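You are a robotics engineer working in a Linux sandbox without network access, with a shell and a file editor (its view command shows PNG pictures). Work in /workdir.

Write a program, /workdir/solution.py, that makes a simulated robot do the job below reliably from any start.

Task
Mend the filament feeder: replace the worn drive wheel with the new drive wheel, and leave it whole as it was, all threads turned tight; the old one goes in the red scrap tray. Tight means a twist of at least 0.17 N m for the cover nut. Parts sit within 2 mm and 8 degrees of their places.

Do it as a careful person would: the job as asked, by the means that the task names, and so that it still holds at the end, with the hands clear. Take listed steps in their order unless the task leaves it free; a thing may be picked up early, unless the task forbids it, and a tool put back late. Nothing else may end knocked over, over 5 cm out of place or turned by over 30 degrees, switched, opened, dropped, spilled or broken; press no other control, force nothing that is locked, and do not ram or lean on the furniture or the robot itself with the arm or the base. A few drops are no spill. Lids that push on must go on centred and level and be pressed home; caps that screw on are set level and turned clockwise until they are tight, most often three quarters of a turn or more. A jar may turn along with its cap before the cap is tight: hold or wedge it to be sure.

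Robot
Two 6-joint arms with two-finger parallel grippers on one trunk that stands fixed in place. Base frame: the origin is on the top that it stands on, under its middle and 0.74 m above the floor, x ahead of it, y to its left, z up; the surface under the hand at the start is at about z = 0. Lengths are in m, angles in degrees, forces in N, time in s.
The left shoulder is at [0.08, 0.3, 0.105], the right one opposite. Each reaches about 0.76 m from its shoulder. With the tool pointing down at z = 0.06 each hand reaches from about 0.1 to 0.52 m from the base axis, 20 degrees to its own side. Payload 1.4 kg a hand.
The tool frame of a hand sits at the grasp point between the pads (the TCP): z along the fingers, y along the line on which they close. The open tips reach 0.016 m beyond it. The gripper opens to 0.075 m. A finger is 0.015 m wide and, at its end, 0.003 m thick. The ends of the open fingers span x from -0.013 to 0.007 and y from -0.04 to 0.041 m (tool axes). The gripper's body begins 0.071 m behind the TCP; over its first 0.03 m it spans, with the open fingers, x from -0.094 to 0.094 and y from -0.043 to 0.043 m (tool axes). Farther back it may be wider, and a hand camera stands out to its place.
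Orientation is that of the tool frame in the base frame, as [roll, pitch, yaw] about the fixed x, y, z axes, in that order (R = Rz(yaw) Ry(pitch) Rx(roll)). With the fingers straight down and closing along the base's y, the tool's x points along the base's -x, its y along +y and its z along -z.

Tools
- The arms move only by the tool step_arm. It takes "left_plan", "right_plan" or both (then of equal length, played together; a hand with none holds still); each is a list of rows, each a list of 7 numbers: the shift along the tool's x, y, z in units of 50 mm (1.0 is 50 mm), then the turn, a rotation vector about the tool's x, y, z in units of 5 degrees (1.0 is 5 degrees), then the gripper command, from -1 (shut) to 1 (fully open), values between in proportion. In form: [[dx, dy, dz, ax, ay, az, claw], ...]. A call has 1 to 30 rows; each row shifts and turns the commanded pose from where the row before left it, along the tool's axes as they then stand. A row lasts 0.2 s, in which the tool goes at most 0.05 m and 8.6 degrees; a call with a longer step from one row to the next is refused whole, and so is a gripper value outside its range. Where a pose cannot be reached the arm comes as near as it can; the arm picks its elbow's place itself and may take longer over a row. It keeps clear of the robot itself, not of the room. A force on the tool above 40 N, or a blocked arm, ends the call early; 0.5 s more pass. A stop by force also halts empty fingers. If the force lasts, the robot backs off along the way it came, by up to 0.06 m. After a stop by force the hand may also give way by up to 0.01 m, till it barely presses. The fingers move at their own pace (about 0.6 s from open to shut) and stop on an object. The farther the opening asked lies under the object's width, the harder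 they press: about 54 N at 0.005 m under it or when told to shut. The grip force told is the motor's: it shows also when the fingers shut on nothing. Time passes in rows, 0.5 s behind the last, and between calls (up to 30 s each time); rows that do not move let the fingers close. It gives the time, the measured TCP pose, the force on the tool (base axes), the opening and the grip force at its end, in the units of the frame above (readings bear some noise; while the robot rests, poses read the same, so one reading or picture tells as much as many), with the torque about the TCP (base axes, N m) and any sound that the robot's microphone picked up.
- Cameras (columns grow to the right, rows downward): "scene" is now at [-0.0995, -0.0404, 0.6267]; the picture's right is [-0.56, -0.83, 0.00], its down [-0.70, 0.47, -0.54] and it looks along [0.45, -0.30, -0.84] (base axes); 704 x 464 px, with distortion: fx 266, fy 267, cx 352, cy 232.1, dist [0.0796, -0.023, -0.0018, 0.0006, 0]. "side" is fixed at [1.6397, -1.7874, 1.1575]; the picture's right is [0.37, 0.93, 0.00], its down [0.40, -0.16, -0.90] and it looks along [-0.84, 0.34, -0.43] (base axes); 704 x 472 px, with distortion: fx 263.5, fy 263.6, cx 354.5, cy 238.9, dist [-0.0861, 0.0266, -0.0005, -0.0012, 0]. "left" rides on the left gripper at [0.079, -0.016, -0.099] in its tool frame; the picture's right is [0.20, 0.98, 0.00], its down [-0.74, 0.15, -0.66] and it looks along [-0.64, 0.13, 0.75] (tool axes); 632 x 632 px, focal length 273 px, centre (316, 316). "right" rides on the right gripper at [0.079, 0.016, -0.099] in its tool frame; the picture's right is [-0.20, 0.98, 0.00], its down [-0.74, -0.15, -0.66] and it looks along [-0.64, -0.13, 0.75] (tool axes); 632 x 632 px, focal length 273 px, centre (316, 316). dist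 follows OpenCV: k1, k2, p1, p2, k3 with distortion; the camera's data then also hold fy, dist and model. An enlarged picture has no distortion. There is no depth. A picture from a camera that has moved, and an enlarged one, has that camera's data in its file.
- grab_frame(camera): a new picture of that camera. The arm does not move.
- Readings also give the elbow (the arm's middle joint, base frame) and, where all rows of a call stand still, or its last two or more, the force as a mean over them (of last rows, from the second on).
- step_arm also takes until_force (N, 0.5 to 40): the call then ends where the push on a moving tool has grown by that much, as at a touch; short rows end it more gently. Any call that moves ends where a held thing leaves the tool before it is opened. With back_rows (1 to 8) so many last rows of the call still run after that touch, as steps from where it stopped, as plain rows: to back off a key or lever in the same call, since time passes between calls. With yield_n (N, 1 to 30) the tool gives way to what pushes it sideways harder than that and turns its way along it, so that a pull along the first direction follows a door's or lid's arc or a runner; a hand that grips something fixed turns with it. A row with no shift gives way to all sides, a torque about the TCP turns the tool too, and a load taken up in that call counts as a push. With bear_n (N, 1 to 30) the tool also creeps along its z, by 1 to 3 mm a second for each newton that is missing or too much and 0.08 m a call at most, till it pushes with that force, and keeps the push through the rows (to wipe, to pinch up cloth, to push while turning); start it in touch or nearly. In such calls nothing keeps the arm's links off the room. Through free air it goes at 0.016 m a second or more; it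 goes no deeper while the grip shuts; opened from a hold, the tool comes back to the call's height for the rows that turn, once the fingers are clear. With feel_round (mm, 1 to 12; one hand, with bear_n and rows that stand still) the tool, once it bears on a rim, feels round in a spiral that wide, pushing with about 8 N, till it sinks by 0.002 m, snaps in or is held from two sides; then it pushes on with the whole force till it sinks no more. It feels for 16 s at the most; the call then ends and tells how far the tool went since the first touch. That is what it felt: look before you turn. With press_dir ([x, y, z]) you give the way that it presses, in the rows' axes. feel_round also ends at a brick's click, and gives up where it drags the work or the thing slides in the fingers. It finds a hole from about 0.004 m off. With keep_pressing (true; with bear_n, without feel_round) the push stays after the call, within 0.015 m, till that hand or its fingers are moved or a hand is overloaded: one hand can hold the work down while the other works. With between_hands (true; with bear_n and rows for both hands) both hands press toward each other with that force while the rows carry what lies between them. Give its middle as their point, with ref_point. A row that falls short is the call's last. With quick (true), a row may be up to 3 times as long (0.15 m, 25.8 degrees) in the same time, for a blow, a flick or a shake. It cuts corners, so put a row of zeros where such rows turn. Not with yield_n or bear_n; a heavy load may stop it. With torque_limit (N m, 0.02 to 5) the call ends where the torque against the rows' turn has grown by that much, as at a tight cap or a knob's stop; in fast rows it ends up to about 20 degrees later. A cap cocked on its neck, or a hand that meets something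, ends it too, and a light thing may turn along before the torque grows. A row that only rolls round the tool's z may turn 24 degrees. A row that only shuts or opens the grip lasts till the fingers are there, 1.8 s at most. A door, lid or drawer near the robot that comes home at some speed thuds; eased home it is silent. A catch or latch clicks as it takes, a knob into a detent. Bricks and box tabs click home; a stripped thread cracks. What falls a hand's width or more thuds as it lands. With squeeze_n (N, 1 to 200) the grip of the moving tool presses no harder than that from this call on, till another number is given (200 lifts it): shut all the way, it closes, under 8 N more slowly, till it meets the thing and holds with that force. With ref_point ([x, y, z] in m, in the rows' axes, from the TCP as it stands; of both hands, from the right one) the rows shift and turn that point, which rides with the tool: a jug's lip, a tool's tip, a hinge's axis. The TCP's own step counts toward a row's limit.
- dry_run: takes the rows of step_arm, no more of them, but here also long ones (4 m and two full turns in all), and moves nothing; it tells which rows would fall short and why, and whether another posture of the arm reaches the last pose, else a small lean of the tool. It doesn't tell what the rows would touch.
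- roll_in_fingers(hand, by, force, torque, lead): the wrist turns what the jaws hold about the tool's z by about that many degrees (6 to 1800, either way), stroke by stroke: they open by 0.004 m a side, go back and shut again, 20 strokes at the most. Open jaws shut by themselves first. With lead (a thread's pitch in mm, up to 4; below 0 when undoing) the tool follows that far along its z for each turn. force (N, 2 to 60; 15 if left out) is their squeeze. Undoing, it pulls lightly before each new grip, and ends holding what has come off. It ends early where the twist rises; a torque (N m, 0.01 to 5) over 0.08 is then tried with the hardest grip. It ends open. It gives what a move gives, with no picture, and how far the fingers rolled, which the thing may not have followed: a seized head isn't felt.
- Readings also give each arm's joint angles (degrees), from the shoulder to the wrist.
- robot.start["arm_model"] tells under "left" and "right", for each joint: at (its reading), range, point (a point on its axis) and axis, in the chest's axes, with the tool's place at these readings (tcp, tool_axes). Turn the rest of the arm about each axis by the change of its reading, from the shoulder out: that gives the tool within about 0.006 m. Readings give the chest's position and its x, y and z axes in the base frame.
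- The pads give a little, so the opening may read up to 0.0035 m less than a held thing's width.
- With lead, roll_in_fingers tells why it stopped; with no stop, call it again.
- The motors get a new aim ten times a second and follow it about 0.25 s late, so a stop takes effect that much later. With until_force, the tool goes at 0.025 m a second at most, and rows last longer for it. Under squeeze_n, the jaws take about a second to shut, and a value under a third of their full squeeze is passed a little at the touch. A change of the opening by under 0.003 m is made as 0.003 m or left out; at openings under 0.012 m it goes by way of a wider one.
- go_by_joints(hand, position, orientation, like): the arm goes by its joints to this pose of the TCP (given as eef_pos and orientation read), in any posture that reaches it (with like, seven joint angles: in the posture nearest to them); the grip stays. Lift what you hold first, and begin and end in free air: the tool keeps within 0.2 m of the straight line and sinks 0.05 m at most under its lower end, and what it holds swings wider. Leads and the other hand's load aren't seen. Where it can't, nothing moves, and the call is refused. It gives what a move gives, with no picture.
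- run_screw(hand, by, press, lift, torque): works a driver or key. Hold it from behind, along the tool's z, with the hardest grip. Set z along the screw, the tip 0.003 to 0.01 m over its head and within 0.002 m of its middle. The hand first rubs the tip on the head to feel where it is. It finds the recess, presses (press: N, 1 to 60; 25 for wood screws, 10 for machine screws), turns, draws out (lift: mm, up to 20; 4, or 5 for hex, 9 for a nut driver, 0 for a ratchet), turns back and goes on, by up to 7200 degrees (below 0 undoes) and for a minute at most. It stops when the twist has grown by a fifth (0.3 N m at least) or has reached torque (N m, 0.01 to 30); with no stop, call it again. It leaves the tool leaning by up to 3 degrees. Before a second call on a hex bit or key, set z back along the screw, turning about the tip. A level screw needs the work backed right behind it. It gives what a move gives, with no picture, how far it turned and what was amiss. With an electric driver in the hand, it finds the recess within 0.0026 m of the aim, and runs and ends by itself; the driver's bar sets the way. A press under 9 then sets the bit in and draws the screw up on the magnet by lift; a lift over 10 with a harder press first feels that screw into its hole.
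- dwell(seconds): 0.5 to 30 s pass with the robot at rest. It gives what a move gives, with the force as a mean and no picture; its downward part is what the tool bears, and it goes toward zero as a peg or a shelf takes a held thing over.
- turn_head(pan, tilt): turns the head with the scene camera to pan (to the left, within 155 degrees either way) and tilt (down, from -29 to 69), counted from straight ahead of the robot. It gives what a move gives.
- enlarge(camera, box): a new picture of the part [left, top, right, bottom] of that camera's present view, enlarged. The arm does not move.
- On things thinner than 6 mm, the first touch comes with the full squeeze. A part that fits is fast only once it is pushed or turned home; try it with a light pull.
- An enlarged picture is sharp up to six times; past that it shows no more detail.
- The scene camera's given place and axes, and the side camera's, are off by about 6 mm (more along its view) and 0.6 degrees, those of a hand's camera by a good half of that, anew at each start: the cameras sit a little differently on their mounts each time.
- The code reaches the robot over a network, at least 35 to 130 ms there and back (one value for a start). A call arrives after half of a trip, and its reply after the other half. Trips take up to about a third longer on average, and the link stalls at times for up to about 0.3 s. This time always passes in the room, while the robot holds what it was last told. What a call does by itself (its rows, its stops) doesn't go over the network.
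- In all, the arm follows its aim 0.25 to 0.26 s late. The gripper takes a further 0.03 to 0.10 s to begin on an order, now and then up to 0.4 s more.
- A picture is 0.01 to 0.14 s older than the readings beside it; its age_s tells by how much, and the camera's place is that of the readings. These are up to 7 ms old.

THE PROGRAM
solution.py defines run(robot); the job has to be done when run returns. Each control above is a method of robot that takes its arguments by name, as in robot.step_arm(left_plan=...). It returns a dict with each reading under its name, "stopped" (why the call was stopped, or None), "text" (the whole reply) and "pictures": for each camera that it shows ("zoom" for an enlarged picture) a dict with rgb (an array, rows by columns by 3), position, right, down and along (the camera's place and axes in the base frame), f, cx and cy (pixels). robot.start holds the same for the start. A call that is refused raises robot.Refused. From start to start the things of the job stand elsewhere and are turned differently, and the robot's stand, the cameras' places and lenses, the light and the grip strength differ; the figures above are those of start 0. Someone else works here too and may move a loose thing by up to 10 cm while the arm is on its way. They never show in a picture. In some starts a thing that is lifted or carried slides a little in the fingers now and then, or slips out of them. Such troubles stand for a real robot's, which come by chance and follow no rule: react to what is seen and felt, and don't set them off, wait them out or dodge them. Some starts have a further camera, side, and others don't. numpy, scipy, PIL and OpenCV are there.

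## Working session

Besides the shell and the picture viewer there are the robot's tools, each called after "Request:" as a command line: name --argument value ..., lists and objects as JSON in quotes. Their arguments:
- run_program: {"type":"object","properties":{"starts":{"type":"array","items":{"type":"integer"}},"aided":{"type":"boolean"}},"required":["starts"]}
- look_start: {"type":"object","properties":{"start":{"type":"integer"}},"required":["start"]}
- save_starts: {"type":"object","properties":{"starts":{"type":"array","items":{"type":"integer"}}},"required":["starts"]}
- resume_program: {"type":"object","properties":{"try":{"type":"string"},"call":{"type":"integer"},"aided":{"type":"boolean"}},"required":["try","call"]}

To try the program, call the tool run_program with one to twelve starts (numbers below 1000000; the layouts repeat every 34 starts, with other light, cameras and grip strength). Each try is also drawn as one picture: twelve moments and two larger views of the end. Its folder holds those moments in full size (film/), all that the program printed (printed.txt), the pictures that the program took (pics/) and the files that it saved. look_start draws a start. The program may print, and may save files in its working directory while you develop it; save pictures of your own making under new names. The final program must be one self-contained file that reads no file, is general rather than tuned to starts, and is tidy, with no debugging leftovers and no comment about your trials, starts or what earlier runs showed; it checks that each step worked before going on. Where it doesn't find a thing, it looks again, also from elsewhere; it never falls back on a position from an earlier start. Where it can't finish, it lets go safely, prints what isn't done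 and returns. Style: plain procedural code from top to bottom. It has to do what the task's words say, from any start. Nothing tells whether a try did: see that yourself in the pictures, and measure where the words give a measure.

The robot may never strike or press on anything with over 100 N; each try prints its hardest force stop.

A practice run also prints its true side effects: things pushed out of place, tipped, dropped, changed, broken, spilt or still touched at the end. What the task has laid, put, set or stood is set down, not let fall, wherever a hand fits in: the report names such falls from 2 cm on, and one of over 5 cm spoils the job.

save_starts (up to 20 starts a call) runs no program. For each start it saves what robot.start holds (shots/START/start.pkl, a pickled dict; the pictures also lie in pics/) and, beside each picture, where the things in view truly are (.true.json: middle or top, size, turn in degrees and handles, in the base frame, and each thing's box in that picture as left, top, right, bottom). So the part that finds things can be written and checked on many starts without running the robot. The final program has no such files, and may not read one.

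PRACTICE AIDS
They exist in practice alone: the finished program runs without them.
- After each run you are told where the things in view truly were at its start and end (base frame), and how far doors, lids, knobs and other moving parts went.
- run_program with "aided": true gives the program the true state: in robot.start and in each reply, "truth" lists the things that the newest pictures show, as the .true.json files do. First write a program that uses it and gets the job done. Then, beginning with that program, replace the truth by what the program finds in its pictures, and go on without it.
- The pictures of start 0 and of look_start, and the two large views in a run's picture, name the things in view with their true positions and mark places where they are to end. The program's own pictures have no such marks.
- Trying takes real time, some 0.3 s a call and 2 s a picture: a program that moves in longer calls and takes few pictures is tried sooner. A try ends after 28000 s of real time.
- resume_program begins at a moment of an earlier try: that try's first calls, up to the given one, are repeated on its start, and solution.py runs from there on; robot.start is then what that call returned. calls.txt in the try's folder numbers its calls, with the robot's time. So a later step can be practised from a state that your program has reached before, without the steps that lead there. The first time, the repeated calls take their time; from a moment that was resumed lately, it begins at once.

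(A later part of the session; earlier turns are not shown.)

View /workdir/v/a.png

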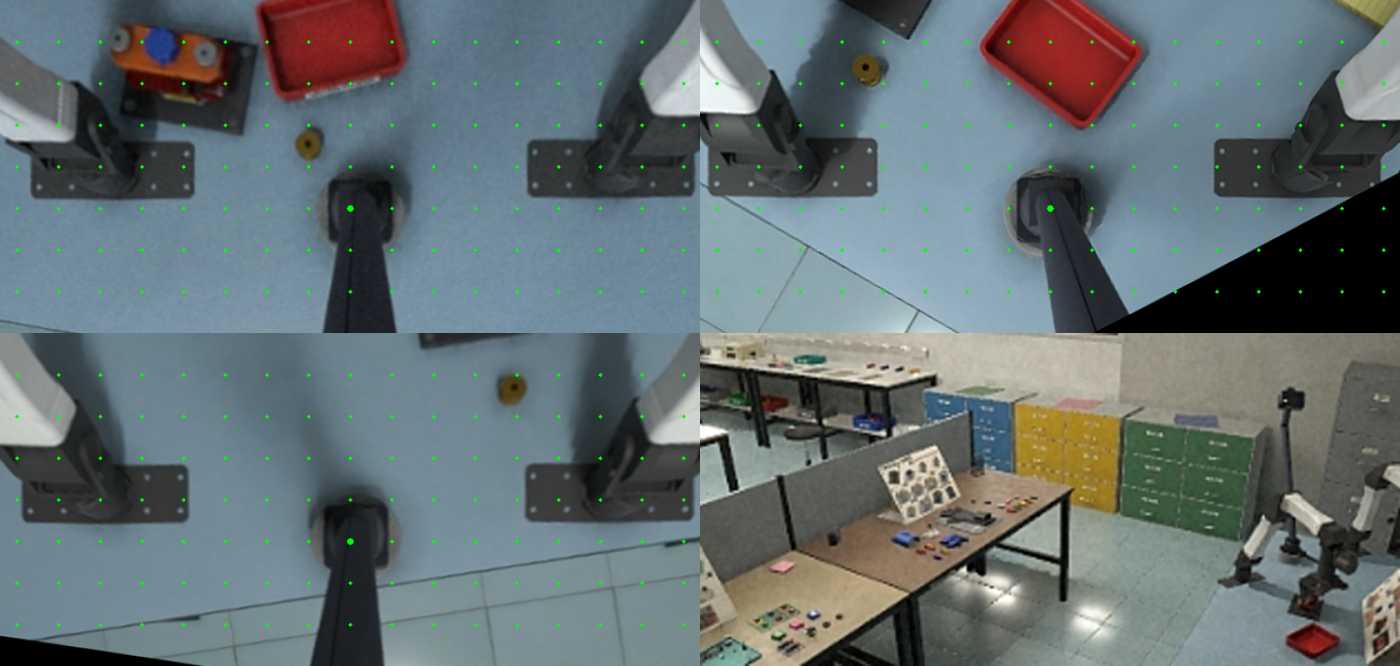

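```bash
cd /workdir && ls && wc -l *.py && cat build.sh
```

```text
__pycache__
arm.py
arm_old.py
ba1.py
build.sh
calib.py
devlib.py
dv.py
dw.py
exp.py
fing009.pkl
harness.py
lg.py
mont.py
pics
plan.py
runs
scene.py
see.py
sh1.py
shot.py
shots
solution.py
start0
summ.py
t1.py
t2.py
t3.py
t4.py
t5.py
t6.py
t7.py
t8.py
v
views009.pkl
vis.py
  155 arm.py
  209 arm_old.py
   28 ba1.py
   40 calib.py
   90 devlib.py
   56 dv.py
   30 dw.py
   12 exp.py
   59 harness.py
   23 lg.py
   12 mont.py
   99 plan.py
   46 scene.py
  102 see.py
    6 sh1.py
    9 shot.py
  452 solution.py
    9 summ.py
   15 t1.py
   16 t2.py
    8 t3.py
   63 t4.py
   31 t5.py
   37 t6.py
   10 t7.py
   12 t8.py
  183 vis.py
 1812 total
#!/bin/bash
cd /workdir; cat vis.py arm.py harness.py ${1:-exp.py} > solution.py; python3 -m py_compile solution.py
```

```bash
cd /workdir && cat vis.py
```

```text
import numpy as np, cv2
from scipy.spatial.transform import Rotation as Rot

def frame(R=None, t=(0, 0, 0)):
    T = np.eye(4)
    if R is not None:
        T[:3, :3] = R
    T[:3, 3] = t
    return T
def turn(v):
    return cv2.Rodrigues(np.radians(np.asarray(v, float)))[0]
def turn_of(R):
    return Rot.from_matrix(R[:3, :3]).as_rotvec(degrees=True)
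def flat(x, y, z=0.0, yaw=0.0):
    return frame(turn([0, 0, yaw]), (x, y, z))
inv = np.linalg.inv
def carry(T, X):
    return np.asarray(X, float) @ T[:3, :3].T + T[:3, 3]
def camera_pose(p):
    U, _, V = np.linalg.svd(np.c_[p['right'], p['down'], p['along']])
    return frame(U @ V, np.asarray(p['position']) * 1000)
def pixels(p, X):
    z = np.maximum(X[..., 2], 5.0)
    return np.stack([p['f'] * X[..., 0] / z + p['cx'] - .5, p['f'] * X[..., 1] / z + p['cy'] - .5], -1)
def slab(hx, hy, cut, z0, z1, bevel=0.0, at=(0, 0)):
    out = []
    for b, z in ((bevel, z0), (0, z0 + bevel), (0, z1 - bevel), (bevel, z1)):
        for sx in (1, -1):
            for sy in (1, -1):
                out += [(at[0] + sx * (hx - b), at[1] + sy * (hy - cut - .41 * b), z), (at[0] + sx * (hx - cut - .41 * b), at[1] + sy * (hy - b), z)]
    return np.array(out, float)
def drum(r, z0, z1, bevel=0.0, at=(0, 0), n=48):
    a = np.arange(n) * 2 * np.pi / n
    return np.vstack([np.c_[at[0] + (r - b) * np.cos(a), at[1] + (r - b) * np.sin(a), np.full(n, z)]
                      for b, z in ((bevel, z0), (0, z0 + bevel), (0, z1 - bevel), (bevel, z1))])
RIM = 144
def rim(r, z, lobes=0, depth=0.0, at=(0, 0)):
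    a = np.arange(RIM) * 2 * np.pi / RIM
    r = r - depth * np.abs(np.sin(a * lobes / 2)) ** 1.6
    return np.c_[at[0] + r * np.cos(a), at[1] + r * np.sin(a), np.full(RIM, z)]
def ramp(x, a, b):
    return np.clip((x - a) / (b - a), 0, 1)
def likeness(rgb, colour):
    r, g, b = np.moveaxis(np.asarray(rgb, np.float32), -1, 0)
    top = np.maximum(np.maximum(r, g), b) + 6
    warm, hue = (r - b) / top, (g - b) / np.maximum(r - b, 1)
    if colour == 'orange':
        return ramp(warm, .25, .45) * ramp(hue, .13, .24) * ramp(hue, .62, .52)
    if colour == 'red':
        return ramp(warm, .2, .4) * ramp(hue, .24, .13)
    if colour == 'brass':
        return ramp(warm, .12, .35) * ramp(hue, .5, .6)
    if colour == 'blue':
        return ramp((b - g) / top, .2, .32)
    if colour == 'dark':
        return ramp(np.abs(warm), .35, .15) * ramp(top, 150, 90)
    if colour == 'grey':
        return ramp(np.abs(warm), .3, .1)
    if colour == 'bench':
        return ramp(warm, -.06, -.12) * ramp((b - g) / top, .24, .17)
    if colour == 'paper':
        return ramp(warm, -.06, 0) * ramp(warm, .3, .2) * ramp(top, 70, 110)
    if colour == 'vivid':
        return ramp(np.abs(warm), .35, .55)
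    return np.full(r.shape, .6)
def outline(p, X, spacing=5.0):
    """Points along the outline of a convex body (camera axes), with outward normals in the picture."""
    uv = pixels(p, X)
    i = np.arange(RIM) if len(X) == RIM else cv2.convexHull(uv.astype(np.float32), returnPoints=False)[:, 0]
    j = np.roll(i, -1)
    side = uv[j] - uv[i]
    length = np.linalg.norm(side, axis=1) + 1e-9
    ends = np.cumsum(length)
    s = np.arange(spacing / 2, ends[-1], max(spacing, ends[-1] / 1500))
    k = np.searchsorted(ends, s)
    w = 1 - (ends[k] - s) / length[k]
    za, zb = np.maximum(X[i[k], 2], 5), np.maximum(X[j[k], 2], 5)
    w = (w * za / (w * za + (1 - w) * zb))[:, None]
    P = X[i[k]] * (1 - w) + X[j[k]] * w
    n = np.c_[side[k, 1], -side[k, 0]] / length[k, None]
    n *= np.sign(np.sum(n * (pixels(p, P) - uv[i].mean(0)), 1))[:, None]
    return P, n
def paint(mask, p, X, grow):
    hull = cv2.convexHull(np.clip(pixels(p, X), -2e4, 2e4).round().astype(np.int32))
    cv2.fillConvexPoly(mask, hull, 1)
    if grow: cv2.polylines(mask, [hull], True, 1, int(2 * grow + 1))
def visible(p, T, bodies, hidden, spacing=5.0):
    """Bodies come nearest first, as (corners, colour); those without a colour only hide others."""
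    mask = hidden.copy()
    H, W = mask.shape
    out = []
    for b, (X, colour) in enumerate(bodies):
        X = carry(T, X)
        if colour:
            P, n = outline(p, X, spacing)
            uv = pixels(p, P).round().astype(int)
            ok = (uv.min(1) > 4) & (uv[:, 0] < W - 5) & (uv[:, 1] < H - 5) & (P[:, 2] > 20)
            ok[ok] = mask[uv[ok, 1], uv[ok, 0]] == 0
            if ok.any():
                out.append((P[ok], n[ok], colour, b))
        paint(mask, p, X, 3)
    return out
def edge_scores(p, P, n, colour, reach):
    d = np.arange(-reach - 4, reach + 5, dtype=np.float32)
    g = pixels(p, P)[:, None] + n[:, None] * d[None, :, None]
    along = np.c_[-n[:, 1], n[:, 0]][:, None]
    line = np.mean([cv2.remap(p['soft'], (g + k * along).astype(np.float32), None, cv2.INTER_LINEAR, borderMode=cv2.BORDER_REPLICATE)
                    for k in (-1.5, 0, 1.5)], 0)
    step = np.linalg.norm(line[:, 2:] - line[:, :-2], axis=2)
    a, b, c = step[:, 2:-4], step[:, 3:-3], step[:, 4:-2]
    like = likeness(line, colour)
    inside, outside = like[:, 1:-7], like[:, 7:-1]
    if colour == 'dark':
        outside = outside * ramp(line[:, 7:-1].sum(2) / (line[:, 1:-7].sum(2) + 9), 1.6, 1)
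    level = b / (np.linalg.norm(line[:, 4:-4], axis=2) + 40)
    score = level / (level + .1) * (.1 + inside) * (1.15 - outside) * ((b >= a) & (b > c)) * (b > 4)
    return score, d[4:-4] + np.clip(.5 * (a - c) / np.minimum(a - 2 * b + c, -1e-6), -.5, .5)
def find_edges(p, P, n, colour, reach):
    score, d = edge_scores(p, P, n, colour, reach)
    k = (score * np.exp(-.5 * (d / (reach * .8)) ** 2)).argmax(1)
    r = np.arange(len(k))
    return d[r, k], score[r, k]
def shifted(T, centre, x):
    return T @ frame(t=centre + x[:3]) @ frame(turn(x[3:])) @ frame(t=-np.asarray(centre, float))
def search(p, T0, bodies, hidden, centre, loose, reach):
    """A wide, rough search round the pose T0 for the place where most of the outline lies on edges."""
    seen = visible(p, T0, bodies, hidden, 7)
    if not seen:
        return T0
    P, n = (np.vstack([s[k] for s in seen]) for k in (0, 1))
    score = np.vstack([edge_scores(p, *s[:3], reach)[0] for s in seen]).astype(np.float32)
    score[:, [0, -1]] = 0
    J = jacobian(p, P, n, carry(T0, centre)) @ np.kron(np.eye(2), T0[:3, :3]) * loose
    rng = np.random.default_rng(0)
    best = np.zeros((1, 6))
    last = 1e3
    for width in np.geomspace(max(reach / 5, 2), 1.5, 7):
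        field = np.max([np.roll(np.pad(score, ((0, 0), (40, 40))), k, 1) * np.exp(-.5 * (k / width) ** 2)
                        for k in range(-int(2 * width), int(2 * width) + 1)], 0)
        root = np.linalg.cholesky(inv(np.eye(6) + J.T @ J / len(J) * 3 / last ** 2))
        x = np.vstack([best, best[rng.integers(len(best), size=2500)] + rng.normal(size=(2500, 6)) @ root.T])
        k = np.clip(np.rint(x @ J.T).astype(int) + reach + 40, 0, field.shape[1] - 1)
        value = field[np.arange(len(J)), k].mean(1) - .002 * (x ** 2).sum(1)
        best, last = x[np.argsort(-value)[:30]], width
    return shifted(T0, centre, best[0] * loose)
def jacobian(p, P, n, centre):
    z = P[:, 2]
    G = p['f'] / z[:, None] * np.c_[n, -(n[:, 0] * P[:, 0] + n[:, 1] * P[:, 1]) / z]
    return np.c_[G, np.radians(np.cross(P - centre, G))]
def fit(p, T0, bodies, hidden, centre, loose, reaches=(16, 8, 4, 3), first=None):
    """Moves the pose T0 (thing in camera) till the outlines lie on edges. loose: spread of the guess in the thing's axes."""
    T = T0.copy() if first is None else first
    D = inv(T0) @ T
    x = np.r_[carry(D, centre) - centre, turn_of(D)]
    prior = np.diag(1 / np.asarray(loose, float) ** 2)
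    B = np.kron(np.eye(2), T0[:3, :3])
    for reach in reaches:
        seen = visible(p, T, bodies, hidden)
        if not seen:
            return T0, dict(share=0, count=0)
        P, n = (np.vstack([s[k] for s in seen]) for k in (0, 1))
        off, score = np.hstack([find_edges(p, *s[:3], reach) for s in seen])
        J = jacobian(p, P, n, carry(T, centre)) @ B
        dx = np.zeros(6)
        for scale in np.geomspace(reach * .7, max(.7, reach * .15), 8):
            w = np.minimum(score, .5) / (1 + ((off - J @ dx) / scale) ** 2) ** 2
            H = J.T @ (J * w[:, None]) + prior
            dx = np.linalg.solve(H, J.T @ (w * off) - prior @ x)
        x += dx
        T = shifted(T0, centre, x)
    miss = off - J @ dx
    good = (np.abs(miss) < 1.5) & (score > .08)
    body = np.hstack([np.full(len(s[0]), s[3]) for s in seen])
    return T, dict(share=good.mean(), count=good.sum(), good=good, miss=miss, score=score, body=body, n=n, uv=pixels(p, P) + n * off[:, None], spread=np.sqrt(np.diag(inv(H))), x=x, H=H - prior)
def fingers(width):
    shape = ((16.2, -3.5, 4.8, .15, 2), (14.7, -7.1, 6.3, .15, 2.8), (-13, -29.3, 6.3, .4, 7.9), (-66, -74, 7, 1, 30))
    rings = [[[(x, s * (width / 2 + y), z) for x, y in ((x0, gap), (x1, gap), (x1, thick), (x0, thick / 2))]
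              for z, x0, x1, gap, thick in shape] for s in (1, -1)]
    palm = [(x, y, z) for x in (-75, 12) for y in (-55, 55) for z in (-64, -160)]
    return [np.array(X, float) for X in [palm] + [r[2] + r[3] for r in rings] + [r[0] + r[1] + r[2] for r in rings]]
def soften(p):
    p['soft'] = cv2.GaussianBlur(p['rgb'].astype(np.float32), (0, 0), .8)
    return p
```

```bash
cd /workdir && cat arm.py calib.py
```

```text
import itertools
from types import SimpleNamespace

S = SimpleNamespace(held=None, hand=None)
class Trouble(Exception):
    pass
JOINTS = [0, 1, 3, 4, 5, 6]
LAG_UP = np.array([.35, .95, .70, .60, .62, .50])
LAG_DOWN = np.array([.35, 1.10, 1.00, .65, .62, .50])
PLAY = np.array([.17, .08, .08, .15, .12, .25])
MOUNT = np.array([3.5, 3, 3.5, .4, .4, .4])

def chain(q):
    """Tool pose for the joint angles q, and its motion (mm, degrees) for a degree of each joint."""
    T, axes, points = np.eye(4), [], []
    for a, p, d in zip(S.axes, S.points, q - S.zero):
        axes.append(T[:3, :3] @ a)
        points.append(carry(T, p))
        R = turn(a * d)
        T = T @ frame(R, p - R @ p)
    T = T @ S.tool0
    return T, np.vstack([np.radians(np.cross(axes, T[:3, 3] - np.array(points))).T, np.array(axes).T])
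def gap(T, goal):
    return np.r_[goal[:3, 3] - T[:3, 3], turn_of(goal[:3, :3] @ T[:3, :3].T)]
def angles(goal, q):
    for _ in range(40):
        T, J = chain(q)
        e = gap(T, goal)
        if np.abs(e).max() < 1e-4:
            break
        d = np.linalg.solve(J.T @ J + 1e-4 * np.eye(6), J.T @ e)
        q = q + d * min(1, 20 / np.abs(d).max())
    return q
def take_arm(hand):
    start = S.start
    m = start['arm_model'][hand]
    chest = frame(np.array(start['chest axes']).T, np.array(start['chest position']) * 1000)
    S.hand = hand
    S.axes = np.array(m['axis'])[JOINTS] @ chest[:3, :3].T
    S.axes /= np.linalg.norm(S.axes, axis=1)[:, None]
    S.points = carry(chest, np.array(m['point'])[JOINTS] * 1000)
    S.zero, S.range = np.array(m['at'])[JOINTS], np.array(m['range'])[JOINTS]
    S.tool0 = chest @ frame(Rot.from_matrix(np.array(m['tool_axes']).T).as_matrix(), np.array(m['tcp']) * 1000)
    S.bias, S.play, S.lead = np.zeros(6), np.zeros(6), np.zeros(6)
    S.opening = 75.0
    note(start)
    S.mount0 = S.mount = inv(camera_pose(start['pictures'][hand])) @ chain(S.q)[0]
def note(reply):
    h = S.hand
    S.reply = reply
    read = frame(Rot.from_euler('xyz', reply[h + '_orientation'], degrees=True).as_matrix(), np.array(reply[h + '_eef_pos']) * 1000)
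    S.q = angles(read, np.array(reply[h + '_joint angles'])[JOINTS])
    S.width = reply[h + '_grip_width'] * 1000
    S.force = np.array(reply[h + '_contact_force'])
    S.torque = np.array(reply[h + '_wrist_torque'])
    return reply
def hand_pose(q=None):
    return chain((S.q if q is None else q) + S.bias + S.play)[0]
def posture(goal):
    """Motor angles for a true pose; where the wrist cannot bend so far, the tool leans outward."""
    out = carry(goal, (-44, 0, -200)) - S.points[0]
    bearing = np.degrees(np.arctan2(out[1], out[0]))
    q = np.array([bearing * S.axes[0, 2], 25, 90, 65, 90, wrap(yaw_of(goal) - bearing - 180) * S.axes[5, 2]])
    for _ in range(12):
        q = angles(goal, q)
        over = (q - S.bias - S.play)[3] - (S.range[3, 1] - 1)
        if over < .03:
            break
        goal = frame(turn(-.45 * over * chain(q)[1][3:, 3]) @ goal[:3, :3], goal[:3, 3])
    return q - S.bias - S.play
def upright(point, yaw):
    """The pose with the fingers straight down and the tool's x (the camera's side) at this yaw."""
    return frame(turn([0, 0, yaw]) @ np.diag([1.0, -1, -1]), point)
def yaw_of(T):
    return np.degrees(np.arctan2(T[1, 0], T[0, 0]))
def wrap(a, period=360):
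    return (a + period / 2) % period - period / 2
def send(aims, **how):
    """Runs the motors' aims through these joint angles. S.lead is how far the aim is ahead of the joints."""
    last, rows = S.q + S.lead, []
    for aim in aims:
        step = gap(chain(last)[0], chain(aim)[0])
        n = int(max(np.linalg.norm(step[:3]) / 45, np.linalg.norm(step[3:]) / 8) / (2.8 if how.get('quick') else 1)) + 1
        poses = [chain(q)[0] for q in np.linspace(last, aim, n + 1)]
        for D in (inv(A) @ B for A, B in zip(poses, poses[1:])):
            rows.append([round(float(v), 6) for v in (*D[:3, 3] / 50, *turn_of(D) / 5, S.opening / 37.5 - 1)])
        last = aim
    for k in range(0, len(rows), 30):
        stop = note(S.robot.step_arm(**{S.hand + '_plan': rows[k:k + 30]}, **how))['stopped']
        if stop:
            break
    S.lead = np.zeros(6) if stop else last - S.q
    if S.held and S.opening == 0 and S.width < S.held.width - 5:
        part, S.held = S.held, None
        part.pose, part.state = hand_pose() @ part.grasp, 'lost'
        raise Trouble(f'the {part.name} left the fingers')
    if stop and not {'until_force', 'torque_limit'} & set(how):
        raise Trouble('the hand met something')
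    return bool(stop)
def lag(step):
    return np.where(step > 0, LAG_UP, -LAG_DOWN) * ramp(np.abs(step), .02, .08)
def relearn(moved):
    sure = .5 * ramp(np.abs(moved), .1, .5)
    S.lead = np.clip((1 - sure) * S.lead + sure * lag(moved), -1.5 * LAG_DOWN, 1.5 * LAG_UP)
def travel(*goals, pace=20.0, swing=6.5, **how):
    """Straight lines through the poses, with the joints' friction allowed for."""
    path = [S.q]
    for goal in goals:
        a, b = path[-1], posture(goal)
        A, B = hand_pose(a), hand_pose(b)
        n = int(max(np.linalg.norm(gap(A, B)[:3]) / pace, (abs(b - a)[0] + abs(b - a)[5] + abs(np.sum((b - a)[1:4]))) / swing)) + 1
        for w in np.arange(1, n + 1) / n:
            q = a + w * (b - a)
            path.append(posture(frame(hand_pose(q)[:3, :3], A[:3, 3] + w * (B - A)[:3, 3])))
    aims = [b + lag(b - a) for a, b in zip(path, path[1:])]
    return send([S.q + lag(path[1] - S.q) * .8] + aims + aims[-1:], **how)
def settle(goal, tolerance, point=(0, 0, 10), tries=8):
    """Small corrections by as few joints as will do, till a point of the tool is where the goal puts it."""
    tolerance = np.asarray(tolerance, float)[[0, 0, 1, 2, 2, 3]]
    offset = frame(t=point)
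    goal = hand_pose(posture(goal)) @ offset
    for k in range(tries + 1):
        T, J = chain(S.q + S.bias + S.play)
        J[:3] += np.radians(np.cross(J[3:].T, T[:3, :3] @ point)).T
        e, J = gap(T @ offset, goal) / tolerance, J / tolerance[:, None]
        if max(np.hypot(*e[:2]), np.hypot(*e[3:5]), abs(e[2]), abs(e[5])) < 1:
            return True
        if k == tries:
            return False
        options = []
        for use in itertools.product((0, 1), repeat=6):
            step = np.linalg.solve((J * use).T @ (J * use) + .02 * np.eye(6), (J * use).T @ e)
            left = e - J @ step
            options.append((8 * np.sum(np.maximum(np.abs(left) - .5, 0)) + left @ left + .012 * np.sum((J * use) ** 2), step))
        step = min(options[1:], key=lambda o: o[0])[1]
        before = S.q
        lead = np.where((step * S.lead > 0) & (np.abs(S.lead) > .8 * np.abs(lag(step))), S.lead, .8 * lag(step))
        send([S.q + step + lead] * 2)
        relearn(S.q - before)
def grip(opening, **how):
    S.opening = opening
    return send([S.q + S.lead], **how)
def spin(point, by, rise=0.0, **how):
    """Turns the upright tool about a point; above zero is clockwise, seen from above."""
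    n, yaw = int(abs(by) / 40) + 1, yaw_of(hand_pose())
    return travel(*[upright(np.add(point, (0, 0, rise * w)), yaw - by * w) for w in np.arange(1, n + 1) / n], **how)
def room_to_turn(point, way, limit=110):
    """How far the upright tool can turn about a point, clockwise (way 1) or back (way -1)."""
    yaw = yaw_of(hand_pose())
    for by in range(0, 300, 5):
        if -posture(upright(point, yaw - way * (by + 5)))[5] * way * S.axes[5, 2] > limit:
            break
    return by
def raised(T, by):
    return flat(0, 0, by) @ T
HEART = np.array([0, 0, 80.0])
def see_fingers(p):
    bodies = [(X, 'dark' if k > 2 else None) for k, X in enumerate(fingers(p['width']))]
    eye, clear = inv(S.mount0)[:3, 3], np.zeros_like(p['hidden'])
    T = search(p, search(p, S.mount0, bodies, clear, eye, MOUNT, 36), bodies, clear, eye, MOUNT, 12)
    T, info = fit(p, S.mount0, bodies, clear, eye, MOUNT, (5, 3, 3), T)
    if info['share'] > .85:
        S.finger_views.append(info)
        S.mount = T
    return info
def play_motion(q):
    T, J = chain(q + S.bias)
    J[:3] += np.radians(np.cross(J[3:].T, carry(S.feeder, HEART) - T[:3, 3])).T
    return np.kron(np.eye(2), S.feeder[:3, :3].T) @ J
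def calibrate():
    """Joint offsets, the camera's seat and the feeder's place that best explain all views so far."""
    eye = inv(S.mount0)[:3, 3]
    weights = []
    for q, T, H in S.views:
        J = play_motion(q) * PLAY
        weights.append(inv(np.linalg.cholesky(inv(H / 4 + 1e-4 * np.eye(6)) + J @ J.T)))
    def misfit(x):
        mount, feeder = shifted(S.mount0, eye, x[6:12]), S.feeder0 @ flat(*x[12:])
        out = [x / np.r_[[2] * 6, MOUNT, 10, 10, 1, 3]]
        out += [np.linalg.cholesky(v['H'] + 1e-6 * np.eye(6)).T @ (x[6:12] - v['x']) / np.sqrt(len(S.finger_views)) for v in S.finger_views]
        for (q, T, _), W in zip(S.views, weights):
            D = inv(mount @ inv(chain(q + x[:6])[0]) @ feeder) @ T
            out.append(W @ np.r_[carry(D, HEART) - HEART, turn_of(D)])
        return np.hstack(out)
    for _ in range(3):
        r = misfit(S.fitted)
        J = np.array([(misfit(S.fitted + d) - r) / .01 for d in .01 * np.eye(16)]).T
        S.fitted = S.fitted - np.linalg.lstsq(J, r, rcond=None)[0]
    x = S.fitted
    S.bias, S.mount, S.feeder, S.play = x[:6], shifted(S.mount0, eye, x[6:12]), S.feeder0 @ flat(*x[12:]), np.zeros(6)
def take_up_play(T, H):
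    S.play = np.zeros(6)
    D = inv(S.mount @ inv(hand_pose()) @ S.feeder) @ T
    J = play_motion(S.q)
    S.play = -np.linalg.solve(J.T @ H @ J + np.diag(.5 / PLAY ** 2), J.T @ H @ np.r_[carry(D, HEART) - HEART, turn_of(D)])
```

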